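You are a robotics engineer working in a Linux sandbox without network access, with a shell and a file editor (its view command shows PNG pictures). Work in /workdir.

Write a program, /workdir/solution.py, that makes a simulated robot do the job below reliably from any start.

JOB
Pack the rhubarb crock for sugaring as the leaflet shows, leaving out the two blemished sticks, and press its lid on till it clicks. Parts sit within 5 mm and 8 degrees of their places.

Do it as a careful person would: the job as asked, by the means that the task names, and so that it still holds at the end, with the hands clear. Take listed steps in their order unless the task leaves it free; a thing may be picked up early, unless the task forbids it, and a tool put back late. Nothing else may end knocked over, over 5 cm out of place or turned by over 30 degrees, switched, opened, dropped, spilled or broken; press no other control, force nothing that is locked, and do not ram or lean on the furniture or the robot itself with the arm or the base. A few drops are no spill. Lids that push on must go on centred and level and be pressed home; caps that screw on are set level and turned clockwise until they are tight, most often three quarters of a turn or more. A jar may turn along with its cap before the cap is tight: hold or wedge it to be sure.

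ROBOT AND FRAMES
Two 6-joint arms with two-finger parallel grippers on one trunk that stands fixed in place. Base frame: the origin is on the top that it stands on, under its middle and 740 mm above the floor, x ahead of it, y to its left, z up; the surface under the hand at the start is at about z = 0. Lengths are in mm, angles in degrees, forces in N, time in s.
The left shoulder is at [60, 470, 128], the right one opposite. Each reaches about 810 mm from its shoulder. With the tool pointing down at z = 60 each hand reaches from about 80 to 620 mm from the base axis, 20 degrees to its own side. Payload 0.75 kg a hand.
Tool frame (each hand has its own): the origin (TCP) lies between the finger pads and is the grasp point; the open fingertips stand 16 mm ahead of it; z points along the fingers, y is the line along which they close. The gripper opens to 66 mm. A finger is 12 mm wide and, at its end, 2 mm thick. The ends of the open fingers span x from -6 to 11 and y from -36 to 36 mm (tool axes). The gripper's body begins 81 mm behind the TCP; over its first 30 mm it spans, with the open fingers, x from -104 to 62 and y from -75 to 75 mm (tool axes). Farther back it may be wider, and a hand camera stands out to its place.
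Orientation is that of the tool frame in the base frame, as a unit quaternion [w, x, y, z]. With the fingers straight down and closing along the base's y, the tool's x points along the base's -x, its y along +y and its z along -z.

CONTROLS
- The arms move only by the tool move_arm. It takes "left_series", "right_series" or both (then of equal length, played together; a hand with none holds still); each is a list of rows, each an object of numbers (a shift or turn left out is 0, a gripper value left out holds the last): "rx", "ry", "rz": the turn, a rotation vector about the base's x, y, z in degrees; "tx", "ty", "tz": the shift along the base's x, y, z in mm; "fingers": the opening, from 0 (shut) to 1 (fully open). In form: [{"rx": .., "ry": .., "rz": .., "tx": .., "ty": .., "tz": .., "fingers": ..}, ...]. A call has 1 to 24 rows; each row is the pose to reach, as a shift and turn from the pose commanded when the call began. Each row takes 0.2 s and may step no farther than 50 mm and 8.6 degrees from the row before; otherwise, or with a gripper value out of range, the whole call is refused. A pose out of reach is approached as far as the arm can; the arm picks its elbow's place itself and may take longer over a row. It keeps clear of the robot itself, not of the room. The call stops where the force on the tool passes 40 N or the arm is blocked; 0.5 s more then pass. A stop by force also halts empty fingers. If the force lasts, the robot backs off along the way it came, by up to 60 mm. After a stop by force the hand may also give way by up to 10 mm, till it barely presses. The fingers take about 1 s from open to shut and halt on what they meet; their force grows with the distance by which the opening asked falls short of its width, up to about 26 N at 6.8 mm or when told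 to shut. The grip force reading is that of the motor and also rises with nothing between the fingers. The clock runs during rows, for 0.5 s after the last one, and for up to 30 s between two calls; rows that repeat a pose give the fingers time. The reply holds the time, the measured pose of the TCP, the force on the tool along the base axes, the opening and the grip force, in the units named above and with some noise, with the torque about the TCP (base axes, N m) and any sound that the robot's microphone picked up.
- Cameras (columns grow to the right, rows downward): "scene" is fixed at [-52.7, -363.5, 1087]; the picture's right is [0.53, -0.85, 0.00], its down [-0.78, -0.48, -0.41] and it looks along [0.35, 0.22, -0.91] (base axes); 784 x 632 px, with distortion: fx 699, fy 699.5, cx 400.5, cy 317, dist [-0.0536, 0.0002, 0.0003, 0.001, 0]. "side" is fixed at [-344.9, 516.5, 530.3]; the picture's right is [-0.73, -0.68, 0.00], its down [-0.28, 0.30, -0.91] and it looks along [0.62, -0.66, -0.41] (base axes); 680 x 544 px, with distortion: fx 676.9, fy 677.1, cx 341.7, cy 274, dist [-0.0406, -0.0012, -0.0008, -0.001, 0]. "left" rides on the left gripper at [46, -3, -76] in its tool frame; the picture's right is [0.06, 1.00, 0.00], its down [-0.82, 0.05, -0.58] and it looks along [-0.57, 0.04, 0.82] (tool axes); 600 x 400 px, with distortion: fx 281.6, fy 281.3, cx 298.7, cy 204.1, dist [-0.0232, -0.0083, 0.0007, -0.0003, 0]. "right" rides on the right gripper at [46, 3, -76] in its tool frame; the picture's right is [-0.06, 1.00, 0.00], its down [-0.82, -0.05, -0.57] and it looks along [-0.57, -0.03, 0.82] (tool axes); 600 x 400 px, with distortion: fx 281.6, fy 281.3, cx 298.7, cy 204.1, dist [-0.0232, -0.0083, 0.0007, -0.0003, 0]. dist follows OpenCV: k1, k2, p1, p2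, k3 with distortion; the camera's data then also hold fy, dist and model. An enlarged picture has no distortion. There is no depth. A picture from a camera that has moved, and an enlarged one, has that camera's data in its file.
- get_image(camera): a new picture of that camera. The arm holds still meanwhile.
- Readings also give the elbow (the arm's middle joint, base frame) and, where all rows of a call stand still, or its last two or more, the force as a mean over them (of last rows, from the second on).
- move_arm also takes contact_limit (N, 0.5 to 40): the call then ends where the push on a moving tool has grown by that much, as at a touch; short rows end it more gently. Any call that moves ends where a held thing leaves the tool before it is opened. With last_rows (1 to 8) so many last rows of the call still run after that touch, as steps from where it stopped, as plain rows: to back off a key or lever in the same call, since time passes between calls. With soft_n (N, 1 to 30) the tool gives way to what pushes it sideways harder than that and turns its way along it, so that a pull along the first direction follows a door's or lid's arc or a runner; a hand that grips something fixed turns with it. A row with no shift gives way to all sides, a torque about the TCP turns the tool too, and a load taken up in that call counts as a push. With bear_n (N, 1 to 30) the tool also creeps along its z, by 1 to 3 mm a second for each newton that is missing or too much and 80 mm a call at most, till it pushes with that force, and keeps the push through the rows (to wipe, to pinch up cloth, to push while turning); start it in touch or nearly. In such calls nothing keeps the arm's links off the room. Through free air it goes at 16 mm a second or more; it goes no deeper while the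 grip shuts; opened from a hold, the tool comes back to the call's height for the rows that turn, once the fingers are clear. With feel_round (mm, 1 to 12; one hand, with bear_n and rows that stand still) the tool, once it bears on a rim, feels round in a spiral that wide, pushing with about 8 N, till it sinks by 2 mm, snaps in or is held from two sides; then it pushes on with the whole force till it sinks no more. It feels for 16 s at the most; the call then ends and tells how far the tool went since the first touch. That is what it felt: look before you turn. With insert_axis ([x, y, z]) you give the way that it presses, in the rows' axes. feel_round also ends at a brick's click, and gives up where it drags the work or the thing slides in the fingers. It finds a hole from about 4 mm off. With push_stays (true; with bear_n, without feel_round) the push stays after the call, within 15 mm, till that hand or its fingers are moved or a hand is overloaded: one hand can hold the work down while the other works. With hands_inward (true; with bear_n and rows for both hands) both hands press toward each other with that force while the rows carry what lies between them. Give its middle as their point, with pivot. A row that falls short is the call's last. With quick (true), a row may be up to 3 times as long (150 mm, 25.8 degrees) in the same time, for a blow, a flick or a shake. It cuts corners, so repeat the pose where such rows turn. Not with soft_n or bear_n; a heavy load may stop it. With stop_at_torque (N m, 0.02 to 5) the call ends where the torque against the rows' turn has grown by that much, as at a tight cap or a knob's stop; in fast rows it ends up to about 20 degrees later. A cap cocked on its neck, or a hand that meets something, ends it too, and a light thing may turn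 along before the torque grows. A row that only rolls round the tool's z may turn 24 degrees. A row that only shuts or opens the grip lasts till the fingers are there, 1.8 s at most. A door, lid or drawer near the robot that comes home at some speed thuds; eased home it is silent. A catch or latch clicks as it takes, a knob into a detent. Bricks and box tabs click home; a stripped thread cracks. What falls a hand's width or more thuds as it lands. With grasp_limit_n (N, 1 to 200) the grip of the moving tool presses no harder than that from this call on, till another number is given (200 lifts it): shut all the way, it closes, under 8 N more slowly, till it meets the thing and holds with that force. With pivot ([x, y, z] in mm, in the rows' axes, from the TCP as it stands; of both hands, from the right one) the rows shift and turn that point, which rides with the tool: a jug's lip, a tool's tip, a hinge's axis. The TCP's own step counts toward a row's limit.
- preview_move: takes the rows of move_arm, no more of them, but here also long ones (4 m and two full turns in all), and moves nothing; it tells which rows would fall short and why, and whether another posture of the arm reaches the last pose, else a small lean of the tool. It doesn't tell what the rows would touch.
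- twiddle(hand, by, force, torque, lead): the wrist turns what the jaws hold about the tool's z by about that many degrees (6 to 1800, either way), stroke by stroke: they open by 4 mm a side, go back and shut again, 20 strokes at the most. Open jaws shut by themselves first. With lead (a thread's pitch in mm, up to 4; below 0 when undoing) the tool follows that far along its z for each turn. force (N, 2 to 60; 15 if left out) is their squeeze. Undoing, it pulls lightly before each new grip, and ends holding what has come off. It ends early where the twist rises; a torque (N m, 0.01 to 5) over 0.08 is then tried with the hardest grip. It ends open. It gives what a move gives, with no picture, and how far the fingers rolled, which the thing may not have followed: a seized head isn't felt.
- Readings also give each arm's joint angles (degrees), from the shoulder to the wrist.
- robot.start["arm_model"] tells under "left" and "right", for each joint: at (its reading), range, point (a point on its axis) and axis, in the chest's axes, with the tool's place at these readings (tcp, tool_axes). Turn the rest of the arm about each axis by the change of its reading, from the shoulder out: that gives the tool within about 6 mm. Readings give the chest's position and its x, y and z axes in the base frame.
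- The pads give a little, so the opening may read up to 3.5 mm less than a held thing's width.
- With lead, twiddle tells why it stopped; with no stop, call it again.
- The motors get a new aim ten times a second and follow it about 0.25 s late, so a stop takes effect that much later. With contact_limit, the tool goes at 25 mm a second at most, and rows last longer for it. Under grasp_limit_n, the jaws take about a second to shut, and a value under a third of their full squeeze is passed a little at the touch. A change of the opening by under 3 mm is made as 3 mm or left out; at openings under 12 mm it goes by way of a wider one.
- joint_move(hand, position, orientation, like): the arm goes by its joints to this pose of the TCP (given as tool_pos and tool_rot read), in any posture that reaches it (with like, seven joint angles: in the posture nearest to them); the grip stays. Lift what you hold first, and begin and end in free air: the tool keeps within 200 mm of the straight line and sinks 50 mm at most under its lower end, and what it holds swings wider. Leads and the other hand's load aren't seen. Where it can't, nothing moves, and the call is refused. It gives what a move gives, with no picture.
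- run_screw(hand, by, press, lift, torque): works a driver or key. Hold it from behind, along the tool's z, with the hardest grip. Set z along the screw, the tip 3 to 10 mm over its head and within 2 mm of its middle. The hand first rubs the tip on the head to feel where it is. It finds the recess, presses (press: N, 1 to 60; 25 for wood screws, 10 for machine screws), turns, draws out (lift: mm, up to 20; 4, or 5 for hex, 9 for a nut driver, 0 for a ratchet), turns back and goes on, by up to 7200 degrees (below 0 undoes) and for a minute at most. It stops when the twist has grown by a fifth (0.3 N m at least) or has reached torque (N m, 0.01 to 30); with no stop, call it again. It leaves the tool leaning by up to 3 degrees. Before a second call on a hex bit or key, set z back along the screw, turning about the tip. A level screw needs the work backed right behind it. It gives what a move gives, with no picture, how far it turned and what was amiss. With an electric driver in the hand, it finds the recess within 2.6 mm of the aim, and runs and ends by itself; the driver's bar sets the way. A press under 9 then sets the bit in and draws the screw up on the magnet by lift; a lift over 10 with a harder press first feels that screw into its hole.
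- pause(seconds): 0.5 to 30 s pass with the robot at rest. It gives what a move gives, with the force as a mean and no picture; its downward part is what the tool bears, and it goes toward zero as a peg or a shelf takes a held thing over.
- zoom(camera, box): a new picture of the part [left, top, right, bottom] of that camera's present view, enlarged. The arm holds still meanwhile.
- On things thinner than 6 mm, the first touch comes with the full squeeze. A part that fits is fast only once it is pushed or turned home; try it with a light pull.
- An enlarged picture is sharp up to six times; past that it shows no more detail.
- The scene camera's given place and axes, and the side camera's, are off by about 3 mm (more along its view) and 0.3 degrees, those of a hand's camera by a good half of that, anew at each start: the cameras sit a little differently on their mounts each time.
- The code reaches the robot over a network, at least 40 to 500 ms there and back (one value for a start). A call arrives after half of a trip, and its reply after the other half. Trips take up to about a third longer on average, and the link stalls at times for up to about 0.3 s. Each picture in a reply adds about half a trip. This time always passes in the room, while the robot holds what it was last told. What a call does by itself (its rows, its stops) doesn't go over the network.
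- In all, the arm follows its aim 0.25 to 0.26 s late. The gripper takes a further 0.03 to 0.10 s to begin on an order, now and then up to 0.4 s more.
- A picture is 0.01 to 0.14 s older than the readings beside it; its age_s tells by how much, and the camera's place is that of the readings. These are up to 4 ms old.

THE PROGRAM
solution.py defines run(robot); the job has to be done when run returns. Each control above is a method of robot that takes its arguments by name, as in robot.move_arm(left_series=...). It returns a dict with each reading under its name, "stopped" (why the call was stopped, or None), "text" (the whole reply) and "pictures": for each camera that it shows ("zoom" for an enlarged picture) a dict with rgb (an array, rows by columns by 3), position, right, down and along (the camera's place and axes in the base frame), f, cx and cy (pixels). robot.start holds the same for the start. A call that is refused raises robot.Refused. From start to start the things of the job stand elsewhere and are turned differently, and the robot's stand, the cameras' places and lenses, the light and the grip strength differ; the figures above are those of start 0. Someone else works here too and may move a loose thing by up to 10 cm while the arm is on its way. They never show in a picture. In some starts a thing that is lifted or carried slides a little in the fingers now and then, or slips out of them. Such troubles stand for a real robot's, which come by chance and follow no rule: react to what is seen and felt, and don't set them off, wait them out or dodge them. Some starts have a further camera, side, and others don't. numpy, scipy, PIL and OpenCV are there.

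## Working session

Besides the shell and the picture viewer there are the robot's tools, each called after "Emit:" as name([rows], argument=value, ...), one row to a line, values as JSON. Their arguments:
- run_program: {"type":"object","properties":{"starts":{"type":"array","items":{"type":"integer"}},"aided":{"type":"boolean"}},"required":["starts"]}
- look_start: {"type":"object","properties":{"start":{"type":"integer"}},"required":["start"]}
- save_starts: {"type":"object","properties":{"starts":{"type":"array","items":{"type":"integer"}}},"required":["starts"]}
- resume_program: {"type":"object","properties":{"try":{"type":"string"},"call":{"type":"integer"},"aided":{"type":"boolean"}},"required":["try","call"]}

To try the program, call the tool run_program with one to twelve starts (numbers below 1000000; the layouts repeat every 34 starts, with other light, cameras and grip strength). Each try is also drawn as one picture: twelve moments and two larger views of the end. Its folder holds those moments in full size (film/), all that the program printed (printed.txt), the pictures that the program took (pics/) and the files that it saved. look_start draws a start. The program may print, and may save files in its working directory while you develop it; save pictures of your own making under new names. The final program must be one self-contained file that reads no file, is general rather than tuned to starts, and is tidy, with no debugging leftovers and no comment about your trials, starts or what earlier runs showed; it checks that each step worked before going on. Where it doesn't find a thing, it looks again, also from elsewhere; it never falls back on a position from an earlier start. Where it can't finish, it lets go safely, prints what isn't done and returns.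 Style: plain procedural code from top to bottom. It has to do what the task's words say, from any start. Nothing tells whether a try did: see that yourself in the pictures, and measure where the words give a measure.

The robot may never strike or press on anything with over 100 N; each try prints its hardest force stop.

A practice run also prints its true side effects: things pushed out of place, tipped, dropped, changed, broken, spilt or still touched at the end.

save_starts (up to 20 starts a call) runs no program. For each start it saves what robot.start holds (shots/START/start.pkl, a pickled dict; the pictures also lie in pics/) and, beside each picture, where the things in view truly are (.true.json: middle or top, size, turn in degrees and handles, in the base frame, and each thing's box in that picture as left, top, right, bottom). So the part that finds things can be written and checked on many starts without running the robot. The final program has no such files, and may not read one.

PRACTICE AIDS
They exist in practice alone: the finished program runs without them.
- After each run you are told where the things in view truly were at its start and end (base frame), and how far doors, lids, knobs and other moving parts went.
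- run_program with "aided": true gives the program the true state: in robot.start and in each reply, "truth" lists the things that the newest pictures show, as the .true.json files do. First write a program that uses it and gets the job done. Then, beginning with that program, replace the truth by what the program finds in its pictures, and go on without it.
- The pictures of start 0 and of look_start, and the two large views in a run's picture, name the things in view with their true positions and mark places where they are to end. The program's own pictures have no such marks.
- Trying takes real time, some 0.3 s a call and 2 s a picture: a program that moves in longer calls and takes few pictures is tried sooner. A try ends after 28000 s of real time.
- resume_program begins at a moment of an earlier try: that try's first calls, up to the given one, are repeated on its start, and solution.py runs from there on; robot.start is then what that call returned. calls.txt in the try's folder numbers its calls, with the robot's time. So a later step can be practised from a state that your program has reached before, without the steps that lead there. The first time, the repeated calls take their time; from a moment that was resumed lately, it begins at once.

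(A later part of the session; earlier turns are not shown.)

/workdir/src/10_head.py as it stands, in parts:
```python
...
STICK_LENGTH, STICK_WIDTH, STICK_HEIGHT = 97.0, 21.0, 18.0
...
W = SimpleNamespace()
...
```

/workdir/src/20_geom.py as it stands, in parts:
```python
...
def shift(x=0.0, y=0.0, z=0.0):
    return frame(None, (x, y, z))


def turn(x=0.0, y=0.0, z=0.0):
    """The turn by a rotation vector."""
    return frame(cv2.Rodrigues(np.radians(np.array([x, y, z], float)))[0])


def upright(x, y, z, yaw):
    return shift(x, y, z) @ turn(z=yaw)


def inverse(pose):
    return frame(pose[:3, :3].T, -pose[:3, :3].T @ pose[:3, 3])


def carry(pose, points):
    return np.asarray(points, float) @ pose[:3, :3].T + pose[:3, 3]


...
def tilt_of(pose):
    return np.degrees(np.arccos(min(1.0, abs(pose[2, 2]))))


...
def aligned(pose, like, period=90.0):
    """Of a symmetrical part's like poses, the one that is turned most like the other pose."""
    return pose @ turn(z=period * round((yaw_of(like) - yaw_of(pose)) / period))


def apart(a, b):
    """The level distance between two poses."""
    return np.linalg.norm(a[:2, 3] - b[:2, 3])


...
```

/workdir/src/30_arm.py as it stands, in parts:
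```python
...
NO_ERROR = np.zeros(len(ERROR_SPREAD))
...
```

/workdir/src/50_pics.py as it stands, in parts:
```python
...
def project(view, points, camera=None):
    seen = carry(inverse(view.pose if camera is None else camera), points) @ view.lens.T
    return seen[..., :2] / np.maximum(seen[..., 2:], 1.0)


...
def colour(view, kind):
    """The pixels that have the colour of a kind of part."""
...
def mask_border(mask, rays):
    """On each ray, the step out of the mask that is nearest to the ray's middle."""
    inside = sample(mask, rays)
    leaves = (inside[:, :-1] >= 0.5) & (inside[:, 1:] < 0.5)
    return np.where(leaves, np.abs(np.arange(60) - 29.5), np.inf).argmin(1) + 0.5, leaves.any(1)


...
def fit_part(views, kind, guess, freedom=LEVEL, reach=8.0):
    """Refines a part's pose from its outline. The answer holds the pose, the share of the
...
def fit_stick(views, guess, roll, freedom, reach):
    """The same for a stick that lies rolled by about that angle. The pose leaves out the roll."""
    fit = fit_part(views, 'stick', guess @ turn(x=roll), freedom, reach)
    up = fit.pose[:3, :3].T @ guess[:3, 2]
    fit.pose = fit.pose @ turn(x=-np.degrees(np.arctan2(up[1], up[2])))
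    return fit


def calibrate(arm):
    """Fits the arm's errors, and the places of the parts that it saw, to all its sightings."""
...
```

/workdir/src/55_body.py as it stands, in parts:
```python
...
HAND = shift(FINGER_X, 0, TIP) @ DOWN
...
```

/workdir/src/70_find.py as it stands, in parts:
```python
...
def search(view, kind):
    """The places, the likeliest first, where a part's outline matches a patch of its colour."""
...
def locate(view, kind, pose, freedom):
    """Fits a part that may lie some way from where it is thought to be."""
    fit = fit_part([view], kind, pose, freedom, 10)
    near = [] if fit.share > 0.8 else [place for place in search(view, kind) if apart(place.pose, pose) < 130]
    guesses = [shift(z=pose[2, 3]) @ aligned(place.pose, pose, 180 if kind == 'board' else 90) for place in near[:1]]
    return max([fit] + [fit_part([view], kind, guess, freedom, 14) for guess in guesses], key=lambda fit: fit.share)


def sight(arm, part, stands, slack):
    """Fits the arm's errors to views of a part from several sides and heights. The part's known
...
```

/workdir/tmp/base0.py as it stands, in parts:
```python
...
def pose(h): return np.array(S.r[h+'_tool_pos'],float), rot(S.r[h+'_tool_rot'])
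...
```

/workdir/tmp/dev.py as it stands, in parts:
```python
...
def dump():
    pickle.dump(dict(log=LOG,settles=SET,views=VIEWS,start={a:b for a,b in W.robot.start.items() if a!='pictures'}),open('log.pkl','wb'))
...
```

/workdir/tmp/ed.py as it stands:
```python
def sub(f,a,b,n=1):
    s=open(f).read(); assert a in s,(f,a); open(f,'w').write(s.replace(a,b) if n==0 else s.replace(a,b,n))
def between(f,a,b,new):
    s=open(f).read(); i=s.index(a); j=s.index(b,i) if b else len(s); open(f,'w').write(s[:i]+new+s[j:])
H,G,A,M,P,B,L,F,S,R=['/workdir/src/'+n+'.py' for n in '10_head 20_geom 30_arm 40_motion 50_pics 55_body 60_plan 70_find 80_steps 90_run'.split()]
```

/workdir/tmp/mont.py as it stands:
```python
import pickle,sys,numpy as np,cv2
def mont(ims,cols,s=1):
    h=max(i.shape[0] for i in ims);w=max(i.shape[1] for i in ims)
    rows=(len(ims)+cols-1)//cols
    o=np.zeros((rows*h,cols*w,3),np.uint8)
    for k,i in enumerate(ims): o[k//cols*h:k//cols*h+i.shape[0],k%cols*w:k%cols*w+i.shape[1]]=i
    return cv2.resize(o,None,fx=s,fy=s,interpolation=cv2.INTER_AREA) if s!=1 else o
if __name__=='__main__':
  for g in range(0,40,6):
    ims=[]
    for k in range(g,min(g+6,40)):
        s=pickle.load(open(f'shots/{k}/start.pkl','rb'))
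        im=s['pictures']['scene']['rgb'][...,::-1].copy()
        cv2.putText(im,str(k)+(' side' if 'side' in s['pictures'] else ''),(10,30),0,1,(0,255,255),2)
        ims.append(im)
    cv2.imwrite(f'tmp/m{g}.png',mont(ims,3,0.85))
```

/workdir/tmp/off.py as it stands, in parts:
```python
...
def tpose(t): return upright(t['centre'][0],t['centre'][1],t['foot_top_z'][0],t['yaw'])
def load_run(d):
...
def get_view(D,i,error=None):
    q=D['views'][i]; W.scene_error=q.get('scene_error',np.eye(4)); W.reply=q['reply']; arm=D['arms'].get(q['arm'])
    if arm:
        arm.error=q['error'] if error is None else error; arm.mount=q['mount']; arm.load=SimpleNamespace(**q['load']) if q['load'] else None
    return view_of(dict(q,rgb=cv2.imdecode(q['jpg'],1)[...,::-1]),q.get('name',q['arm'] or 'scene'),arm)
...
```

View /workdir/tmp/a.png

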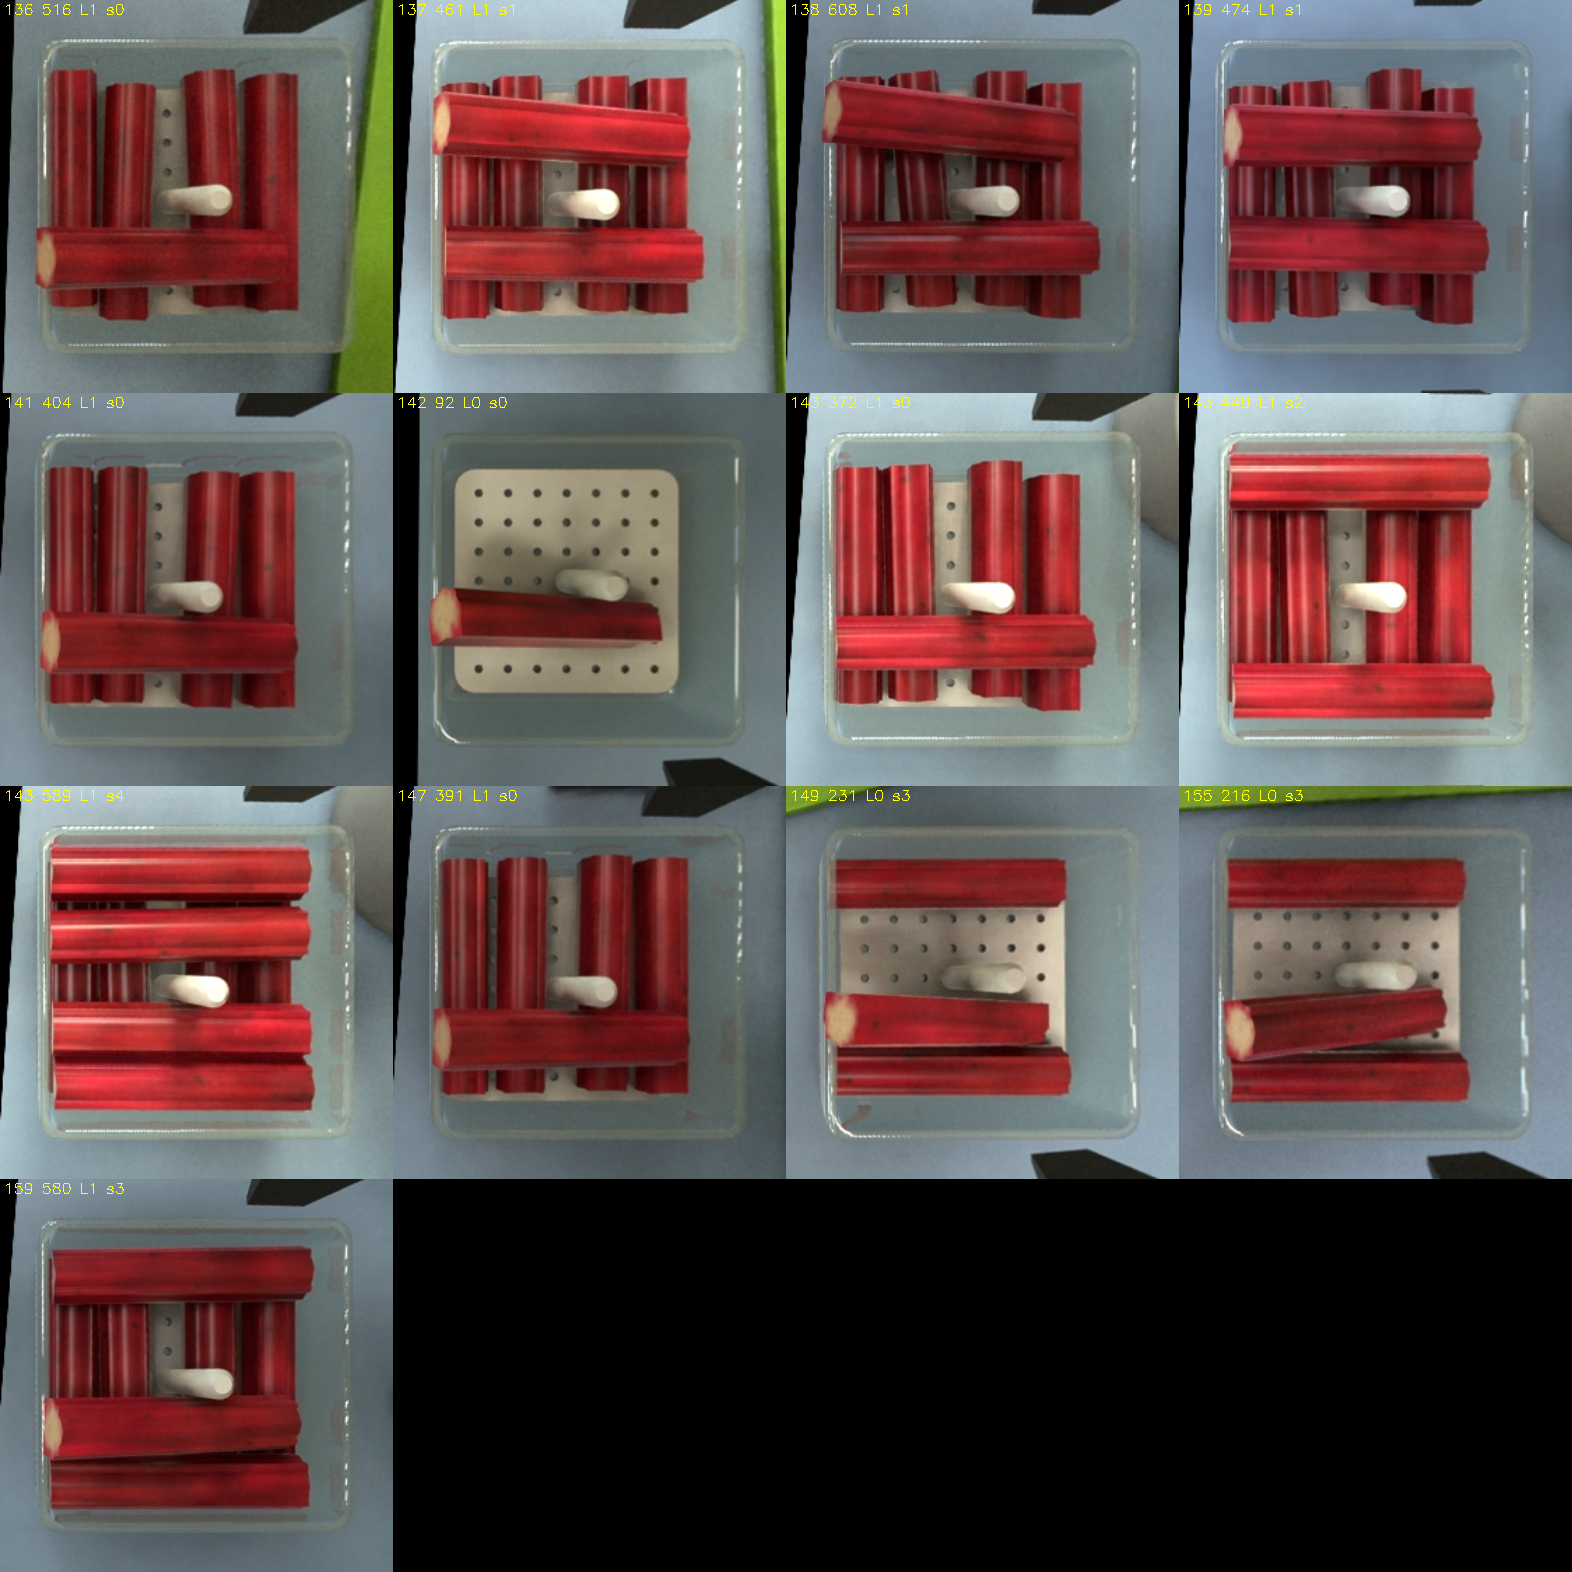

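```bash
cd /workdir/tmp && cat > t32.py <<'EOF'
from off import *
O=pickle.load(open('tops.pkl','rb'))
ax=np.arange(-70,70.1,.5)
res={}; rimres=[]
for o in O:
    s=o['sticks']; bad=(s[:,4]>6)|(s[:,2]>41)
    rim=o['rim']-0.25*o['rimb']
    # rim: near and far wall
    w=[]
    for x in (-54.5,54.5):
        col=(o['rim'][:,np.abs(ax-x)<=.5]>0.15).mean(1)[np.abs(ax)<50]; w.append(col.sum()*.5)
    on=((s[:,2]>41)&(s[:,4]>10)).any(); rimres.append((on,*w,int(o['run']),o['call'],o['eye'][0]))
    if bad.any(): continue
    mine=s[np.abs(s[:,2]-20-18*o['layer'])<5]
    L=o['light']
    for y in (-41,-20,-17,17,20,41):
        d=np.abs(mine[:,1]-y).min()
        if 5<d<16: continue
        p=L[np.abs(ax-y)<=6][:,np.abs(ax)<=38][::2,::2]; r=o['red'][np.abs(ax-y)<=6][:,np.abs(ax)<=38]
        along=np.abs(np.diff(p.mean(0))).mean(); across=np.abs(np.diff(p.mean(1))).mean()
        res.setdefault((o['layer'],d<=5),[]).append(((r>.3).mean(),along,across,np.log(across/along),int(o['run']),o['call'],y))
np.set_printoptions(precision=3)
for k,r in sorted(res.items()):
    r=np.array(r); print(k,len(r)); print(np.percentile(r[:,:4],[0,2,50,98,100],axis=0).T)
    print(r[np.argsort(r[:,3]*(1 if k[1] else -1))[:2]])
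r=np.array(rimres); print(np.sort(r[r[:,0]==1,1])); b=r[r[:,0]==0]; print(b[np.argsort(-b[:,1:3].max(1))[:8]])
EOF
python3 t32.py
```

```text
(0, np.False_) 128
[[ 0.     0.     0.     0.     0.   ]
 [ 0.025  0.03   0.041  0.053  0.056]
 [ 0.027  0.03   0.041  0.081  0.101]
 [-0.379 -0.302 -0.036  0.787  1.014]]
[[  0.      0.037   0.101   1.014 149.    197.    -20.   ]
 [  0.      0.025   0.061   0.9   143.    116.    -41.   ]]
(0, np.True_) 172
[[0.86  0.959 1.    1.    1.   ]
 [0.008 0.01  0.013 0.02  0.024]
 [0.025 0.038 0.09  0.212 0.253]
 [0.408 0.71  1.906 2.912 3.13 ]]
[[  1.      0.017   0.025   0.408 164.    131.    -17.   ]
 [  1.      0.016   0.026   0.507 164.    193.    -17.   ]]
(1, np.False_) 46
[[ 0.478  0.487  0.816  0.845  0.847]
 [ 0.106  0.107  0.252  0.337  0.34 ]
 [ 0.005  0.005  0.019  0.11   0.112]
 [-4.07  -4.001 -2.685 -0.052 -0.004]]
[[  0.588   0.107   0.107  -0.004 137.    401.    -41.   ]
 [  0.614   0.119   0.112  -0.057 164.    417.    -41.   ]]
(1, np.True_) 49
[[1.    1.    1.    1.    1.   ]
 [0.01  0.011 0.014 0.019 0.02 ]
 [0.026 0.03  0.06  0.153 0.168]
 [0.722 0.728 1.513 2.558 2.731]]
[[  1.      0.012   0.026   0.722 164.    501.    -20.   ]
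 [  1.      0.016   0.034   0.728 159.    525.    -41.   ]]
[ 0.     0.     1.5    3.667  9.5   11.5   13.833 14.333 16.    16.5   16.667 17.    17.    17.    17.    17.5   17.5   17.5   17.833 18.833 19.    19.333 20.833 21.5   22.    22.    22.333 22.333
 22.833 23.333 24.333 28.833 30.5   31.667 34.833 38.833 39.333 40.333 42.833 48.667 52.833 78.833]
[[  0.      0.     79.    164.    303.    -63.338]
 [  0.     10.667   0.    136.    178.    -65.66 ]
 [  0.      4.667   0.    159.    446.    -62.225]
 [  0.      4.5     0.    159.    240.    -66.464]
 [  0.      4.167   0.    149.    197.    -66.206]
 [  0.      3.5     0.    164.    131.    -56.649]
 [  0.      2.5     0.    164.    501.    -66.331]
 [  0.      1.667   0.    159.    223.    -65.652]]
```

```bash
cd /workdir/tmp && cat > t33.py <<'EOF'
from off import *
O=pickle.load(open('tops.pkl','rb'))
ax=np.arange(-70,70.1,.5)
for xs,least in (((-55,-53,-51),.12),((-54,-52),.12),((-55.5,),.12),((49,52,55),.6),((49,52,55),.4)):
    rr=[]
    for o in O:
        s=o['sticks']; on=((s[:,2]>41)&(s[:,4]>10)&(np.abs(s[:,3])<20)&(s[:,0]<-4)).any(); other=((s[:,2]>41)|(s[:,4]>6)).any()
        cols=[np.argmin(np.abs(ax-x)) for x in xs]
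        w=((o['rim'][:,cols]>least).all(1)[np.abs(ax)<50]).sum()*.5
        if on or not other: rr.append((on,w))
    rr=np.array(rr); print(xs,least,np.sort(rr[rr[:,0]==1,1])[:12],np.sort(rr[rr[:,0]==0,1])[-8:])
EOF
python3 t33.py
```

```text
(-55, -53, -51) 0.12 [ 0.   0.   0.   1.   6.   7.5  9.   9.  16.5 16.5 16.5 16.5] [0.  0.  0.  0.  0.  0.  0.  0.5]
(-54, -52) 0.12 [ 0.   8.  16.5 17.  17.  17.  17.  17.5 17.5 17.5 18.  18.5] [ 7.5  8.  10.5 12.  16.5 17.  31.5 34.5]
(-55.5,) 0.12 [ 0.   0.   0.   0.   0.   0.   0.   0.  15.  16.5 16.5 16.5] [0.  0.  0.  0.  0.  1.  1.  3.5]
(49, 52, 55) 0.6 [0. 0. 0. 0. 0. 0. 0. 0. 0. 0. 0. 0.] [0. 0. 0. 0. 0. 0. 0. 0.]
(49, 52, 55) 0.4 [0. 0. 0. 0. 0. 0. 0. 0. 0. 0. 0. 0.] [0. 0. 0. 0. 0. 0. 0. 0.]
```

```bash
cd /workdir/tmp && python3 - <<'EOF'
import pickle,glob,numpy as np,os
np.set_printoptions(precision=1,suppress=True,linewidth=200)
for d in sorted(glob.glob('/workdir/runs/012*')):
    D=pickle.load(open(d+'/log.pkl','rb')); L=[l for l in D['log'] if l[1]=='move_arm' and 'right_series' in l[2]]
    F=np.array([l[3]['right_force'] for l in L]); Z=np.array([l[3]['right_tool_pos'][2] for l in L])
    dz=np.diff(Z); dF=np.diff(F,axis=0); free=(Z[1:]>85)&(Z[1:]<200)
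    dn=free&(dz<-5); up=free&(dz>5)
    print(d[-3:],'Fz down',np.percentile(F[1:][dn,2],[5,50,95]),'Fz up',np.percentile(F[1:][up,2],[5,50,95]),'|dF| down',np.percentile(np.linalg.norm(dF[dn],axis=1),[50,95,100]))
EOF
grep -h "lower" /workdir/runs/012_start{139,164,147}/dev.txt | cut -c1-150 | head -40
```

```text
136 Fz down [-1.5  2.2  5.3] Fz up [-7.2 -5.5 -0.1] |dF| down [ 9.4 16.6 20. ]
137 Fz down [-1.3  2.8  5.3] Fz up [-6.9 -5.6  0.6] |dF| down [ 9.5 13.8 16.6]
138 Fz down [-1.8  2.2  5.5] Fz up [-6.6 -4.9  0.5] |dF| down [ 9.2 14.8 35.7]
139 Fz down [-2.2  2.   4.4] Fz up [-7.1 -5.2  2.1] |dF| down [ 9.8 21.9 24.9]
141 Fz down [-2.5  2.2  5.9] Fz up [-7.2 -5.8  2.5] |dF| down [ 9.1 18.2 19.5]
142 Fz down [-2.8  0.8  9.2] Fz up [-7.2 -5.3  2.2] |dF| down [ 9.2 18.  18.9]
143 Fz down [-1.8  2.7  4.1] Fz up [-6.7 -5.2  0.9] |dF| down [ 9.6 15.  22.2]
147 Fz down [-3.8  0.8  4.3] Fz up [-6.6 -5.  -0.8] |dF| down [11.8 28.5 35.3]
149 Fz down [-2.3  2.9  4.7] Fz up [-6.6 -5.5  0.3] |dF| down [ 9.3 20.4 25.6]
155 Fz down [-1.2  2.7  3.9] Fz up [-6.4 -5.1 -0.2] |dF| down [10.6 15.5 18.7]
159 Fz down [-1.7  2.8  4.1] Fz up [-5.9 -5.   0.8] |dF| down [ 8.7 14.4 37.5]
164 Fz down [-2.7  2.8  4.4] Fz up [-6.5 -5.5  1.1] |dF| down [ 8.6 18.  20.8]
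44 lower 53.0 None [ 0.2 -0.1 -1.2  0.  -0.1  0.2] [2.9, 6.0, 2.3]
45 lower 46.0 None [ 0.7  1.6  7.6  0.6 -0.4  0.3] [0.7, 1.1, 3.1]
46 lower 13.0 None [ 0.9  1.7  6.1  0.7 -0.5 -0.1] [0.3, 1.6, 3.5]
51 lower 5.0 None [ 0.   0.  -0.8  0.1 -0.2 -0. ] [0.3, 1.7, 3.0]
632 lower 67.0 None [-0.  -1.6 -3.6 -0.8  0.5  0.1] [-0.4, -1.1, 3.2]
674 lower 67.0 None [ 0.6 -2.2 -2.5 -0.4  0.2 -0.1] [0.8, 4.1, 4.4]
675 lower 55.0 None [-0.5 -1.9 -9.1 -0.9  0.7 -0.3] [-1.1, -0.6, 12.5]
711 lower 67.0 None [ 1.1  0.  -4.1 -0.7  0.2 -0. ] [0.6, 2.1, 4.4]
747 lower 67.0 None [ 0.1 -0.9 -4.9 -0.5  0.3  0.2] [0.5, 2.6, 4.3]
780 lower 67.0 None [ 0.5 -0.2 -4.7 -0.7  0.5 -0.1] [0.6, 2.2, 4.7]
814 lower 67.0 None [-0.2 -1.6 -4.8 -0.4  0.2 -0.2] [0.2, 3.4, 5.4]
    lower(z, place, 4)
  File "solution.py", line 1319, in lower
42 lower 53.0 None [-0.2 -1.  -0.6 -0.2  0.2 -0.1] [0.3, -0.2, 3.7]
43 lower 46.0 None [ 0.4 -1.   0.2 -0.3  0.2 -0.1] [0.6, 1.2, 3.5]
44 lower 13.0 None [-0.   0.6  0.3  0.2  0.1 -0.1] [1.0, 2.7, 4.1]
49 lower 5.0 None [-1.1 -1.1 -2.  -0.3  0.1  0.1] [1.1, 1.1, 2.8]
588 lower 67.0 None [ 0.5  1.  -0.6  0.1 -0.  -0. ] [0.3, 0.9, 2.9]
589 lower 55.0 None [ 0.4  0.8  1.2  0.2 -0.1  0. ] [1.1, 1.5, 2.3]
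590 lower 47.0 None [-0.4  0.  -0.7  0.  -0.1  0.2] [1.1, 1.0, 5.1]
37 lower 53.0 None [ 0.3  0.2  0.1  0.1 -0.1 -0.1] [9.7, 13.8, 0.7]
38 lower 46.0 None [ 1.2  1.   4.1  0.1 -0.  -0.1] [4.4, 6.0, 1.6]
39 lower 13.0 None [ 1.2  0.5 -3.9 -0.1  0.   0.2] [1.2, 1.5, 3.3]
79 lower 53.0 None [-0.1  0.2  1.  -0.2  0.1  0.2] [3.8, 4.7, 2.7]
80 lower 46.0 None [ 0.1  0.7  1.7 -0.1  0.1  0.1] [1.7, 3.0, 2.1]
81 lower 13.0 None [ 1.1  2.1  0.3 -0.   0.   0.1] [1.9, 1.5, 3.8]
86 lower 5.0 None [-0.8 -0.8 -0.9  0.1  0.3 -0.4] [9.7, 11.8, 2.3]
666 lower 67.0 None [-0.9 -2.3 -3.4 -0.2  0.5 -0.1] [7.5, 10.6, 7.3]
707 lower 67.0 None [-0.1  0.8 -3.1 -0.1  0.2  0. ] [4.3, 4.8, 11.7]
740 lower 67.0 None [-0.4 -0.2 -5.5 -0.4  0.3  0. ] [1.2, 1.3, 8.0]
776 lower 67.0 None [ 0.1 -1.2 -3.3  0.   0.4 -0.3] [2.8, 5.2, 9.8]
818 lower 67.0 None [-0.5 -0.2 -3.6 -0.5  0.5  0.1] [1.2, 1.4, 1.6]
859 lower 67.0 None [ 1.1 -0.4 -0.9  0.   0.1 -0.2] [0.7, 1.1, 2.5]
860 lower 55.0 None [ 0.6 -0.3  0.9 -0.1  0.1  0.1] [1.3, 1.3, 2.7]
861 lower 47.0 None [ 0.3  0.3 -0.1 -0.2 -0.  -0. ] [2.1, 3.1, 6.7]
```

```bash
cd /workdir/tmp && python3 - <<'EOF'
exec(open('/workdir/tmp/ed.py').read())
between(F,'def locate(','def sight(','''def locate(view, kind, pose, freedom):
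    """Fits a part that may lie some way from where it is thought to be."""
    fit = fit_part([view], kind, pose, freedom, 10)
    if fit.share > 0.8:
        return fit
    near = [place for place in search(view, kind) if apart(place.pose, pose) < 130]
    guesses = [(shift(z=pose[2, 3]) @ aligned(place.pose, pose, 180 if kind == 'board' else 90), 14) for place in near[:1]]
    guesses += [(pose, 25), (pose, 45)] * (kind == 'board')
    return max([fit] + [fit_part([view], kind, guess, freedom, reach) for guess, reach in guesses], key=lambda fit: fit.share)


''')
EOF
cat > t34.py <<'EOF'
from off import *
for d in sorted(glob.glob('/workdir/runs/012*')):
    D=load_run(d); V=D['views']; W.parts=[]
    b=[t for t in D['start']['truth'] if t['name']=='rhubarb board'][0]; B=tpose(b); r=[]
    for i,q in enumerate(V):
        if q['arm']=='left' and q['where'][2]=='sight' and len(r)<4:
            v=get_view(D,i,NO_ERROR)
            fr=np.array([50,50,10,4,4,30])
            r.append([fit_part([v],'board',B,fr,k).share for k in (10,25,45)]+[locate(v,'board',B,fr).share])
    if r: print(d[-3:],*np.array(r))
EOF
python3 t34.py
```

```text
136 [0.5  0.86 0.86 0.86] [0.89 0.89 0.89 0.89] [0.51 0.98 0.98 0.98] [0.9 0.9 0.9 0.9]
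137 [0.   0.89 0.88 0.89] [0.86 0.85 0.86 0.86] [0.9 0.9 0.9 0.9] [0.83 0.83 0.83 0.83]
138 [0.88 0.86 0.88 0.88] [0.   0.76 0.76 0.76] [0.51 0.94 0.94 0.94] [0.79 0.79 0.79 0.79]
139 [0.43 0.86 0.86 0.86] [0.   0.84 0.84 0.84] [0.51 0.91 0.91 0.91] [0.41 0.78 0.78 0.78]
141 [0.41 0.93 0.93 0.93] [0.   0.75 0.75 0.75] [0.53 0.8  0.8  0.8 ] [0.48 0.9  0.9  0.9 ]
142 [0.89 0.9  0.9  0.89] [0.84 0.84 0.84 0.84] [0.85 0.85 0.85 0.85] [0.91 0.92 0.92 0.91]
143 [0.84 0.84 0.84 0.84] [0.84 0.84 0.83 0.84] [0.89 0.89 0.88 0.89] [0.76 0.77 0.77 0.77]
147 [0.89 0.89 0.89 0.89] [0.96 0.96 0.96 0.96] [0.9 0.9 0.9 0.9] [0.88 0.88 0.88 0.88]
149 [0.86 0.86 0.86 0.86] [0.85 0.85 0.85 0.85] [0.9  0.91 0.91 0.9 ] [0.87 0.87 0.87 0.87]
155 [0.   0.47 0.89 0.89] [0.   0.29 0.92 0.92] [0.44 0.44 0.9  0.9 ] [0.   0.88 0.88 0.88]
159 [0.42 0.95 0.95 0.95] [0.45 0.9  0.9  0.9 ] [0.96 0.95 0.95 0.96] [0.92 0.92 0.92 0.92]
164 [0.88 0.88 0.88 0.88] [0.92 0.57 0.57 0.92] [0.94 0.94 0.94 0.94] [0.84 0.84 0.84 0.84]
```

```bash
cd /workdir/tmp && python3 - <<'EOF'
exec(open('/workdir/tmp/ed.py').read())
between(P,'def fit_stick(','def calibrate(','''def fit_stick(views, guess, rolls, freedom, reach):
    """The same for a stick that lies rolled by about one of these angles. The pose leaves out the roll."""
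    fit = max((fit_part(views, 'stick', guess @ turn(x=roll), freedom, reach) for roll in rolls), key=lambda fit: fit.share)
    up = fit.pose[:3, :3].T @ guess[:3, 2]
    fit.pose = fit.pose @ turn(x=-np.degrees(np.arctan2(up[1], up[2])))
    return fit


def top_shape(view, pose):
    """How much a stick's top bulges, and how much it rises toward its left, by the outline of its far end."""
    eye = carry(inverse(pose), view.pose[:3, 3]) - (0, 0, 7)
    along = -np.sign(eye[0]) * (STICK_LENGTH / 2 + np.linspace(-15, 15, 61))
    rays = project(view, carry(pose, [[(x, lane + aside, 7) for x in along] for lane in (-6.5, 0, 6.5) for aside in (-1, 0, 1)]))
    at, found = mask_border(colour(view, 'stick'), rays)
    right, middle, left = np.where(found, at / 2, np.nan).reshape(3, 3).mean(1) * eye[2] / abs(along[30] - eye[0])
    return middle - (left + right) / 2, left - right


''')
EOF
cat > t28.py <<'EOF'
from off import *
def truth_at(D,call):
    for n,name,k,r in D['log']:
        if n==call: return r.get('truth',[])
out=[]
for d in sorted(glob.glob('/workdir/runs/'+sys.argv[1]+'*')):
    D=load_run(d); V=D['views']; W.parts=[]
    for i,q in enumerate(V):
        w=q['where']; T=[t for t in truth_at(D,q['call']) or [] if t['name'].startswith('sound')]
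        if not T or q['arm'] is None: continue
        if w[2]=='check_load' and q['load']['kind']=='stick':
            v=get_view(D,i); g=v.tool@v.arm.load.held; what='load'
            t=min(T,key=lambda t:np.linalg.norm(t['centre']-g[:3,3]))
            if w[3]=='turn_over': continue
            if out and out[-1]['what']=='near':
                held=HAND@inverse(grip_tool)@out[-1]['pose'] if 0 else None
            f=fit_stick([v],g,(0,180),np.array([8,1,1.2,8,4,2]),8)
        elif w[2]=='take':
            v=get_view(D,i); what='look' if V[i-1]['where'][2]!='take' or v.tool[2,3]>75 else 'near'
            ray=v.pose[:3,:3]@np.linalg.inv(v.lens)@(300,200,1); hit=v.pose[:3,3]+ray*(12-v.pose[2,3])/ray[2]
            t=min(T,key=lambda t:np.linalg.norm(t['centre']-hit))
            if np.linalg.norm(t['centre']-hit)>35 or t['centre'][2]>19: continue
            g=upright(*t['centre'],t['yaw'])
            f=fit_stick([v],g,(0,180),np.array([30,30,2,15,2,20]),20)
        else: continue
        out.append(dict(run=d[-3:],call=q['call'],what=what,tilt=t['tilt'],share=f.share,shape=top_shape(v,f.pose),pose=f.pose,guess=g,true=t,tool=v.tool))
pickle.dump(out,open('prof.pkl','wb'))
for what in ('look','near','load'):
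    for fl in (0,1):
        S=[o for o in out if o['what']==what and (o['tilt']>90)==fl]
        if not S: continue
        b=np.array([o['shape'][0] for o in S])
        print(what,fl,len(S),'share',np.percentile([o['share'] for o in S],[0,5,50]),'dz',np.percentile([o['pose'][2,3]-o['guess'][2,3] for o in S],[5,50,95]),'tilt',np.percentile([tilt_of(inverse(o['guess'])@o['pose']) for o in S],[50,95]),'nan',np.isnan(b).sum(),np.sort(b[~np.isnan(b)])[:8] if not fl else np.sort(b))
EOF
time python3 t28.py 012 2>&1 | tail -20
```

```text
look 0 247 share [0.57 0.63 0.72] dz [-3.27 -0.94  1.34] tilt [0.69 4.15] nan 0 [0.54 0.55 0.71 0.75 0.75 0.76 0.77 0.79]
look 1 13 share [0.58 0.64 0.76] dz [-2.98  0.14  1.62] tilt [0.96 2.49] nan 0 [-0.68 -0.67 -0.65 -0.47 -0.39 -0.38 -0.36 -0.33 -0.3  -0.21  0.    0.09  0.22]
near 0 220 share [0.6  0.71 0.79] dz [-2.47 -0.58  1.19] tilt [0.72 5.15] nan 0 [0.68 0.83 0.86 0.92 0.94 0.95 1.   1.06]
near 1 7 share [0.75 0.76 0.85] dz [-0.17  0.14  0.98] tilt [0.46 1.58] nan 0 [-0.9  -0.76 -0.68 -0.62 -0.51 -0.45 -0.4 ]
load 0 220 share [0.55 0.64 0.86] dz [-1.86  0.57  2.35] tilt [2.41 7.72] nan 25 [-3.43 -2.34 -1.62 -1.44 -1.   -0.82 -0.65 -0.38]
load 1 8 share [0.65 0.66 0.74] dz [-1.43  0.48  3.24] tilt [1.35 4.67] nan 2 [-0.65 -0.41 -0.37  0.    0.25  1.01   nan   nan]
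real	1m18.305s
user	1m17.777s
sys	0m0.258s
```

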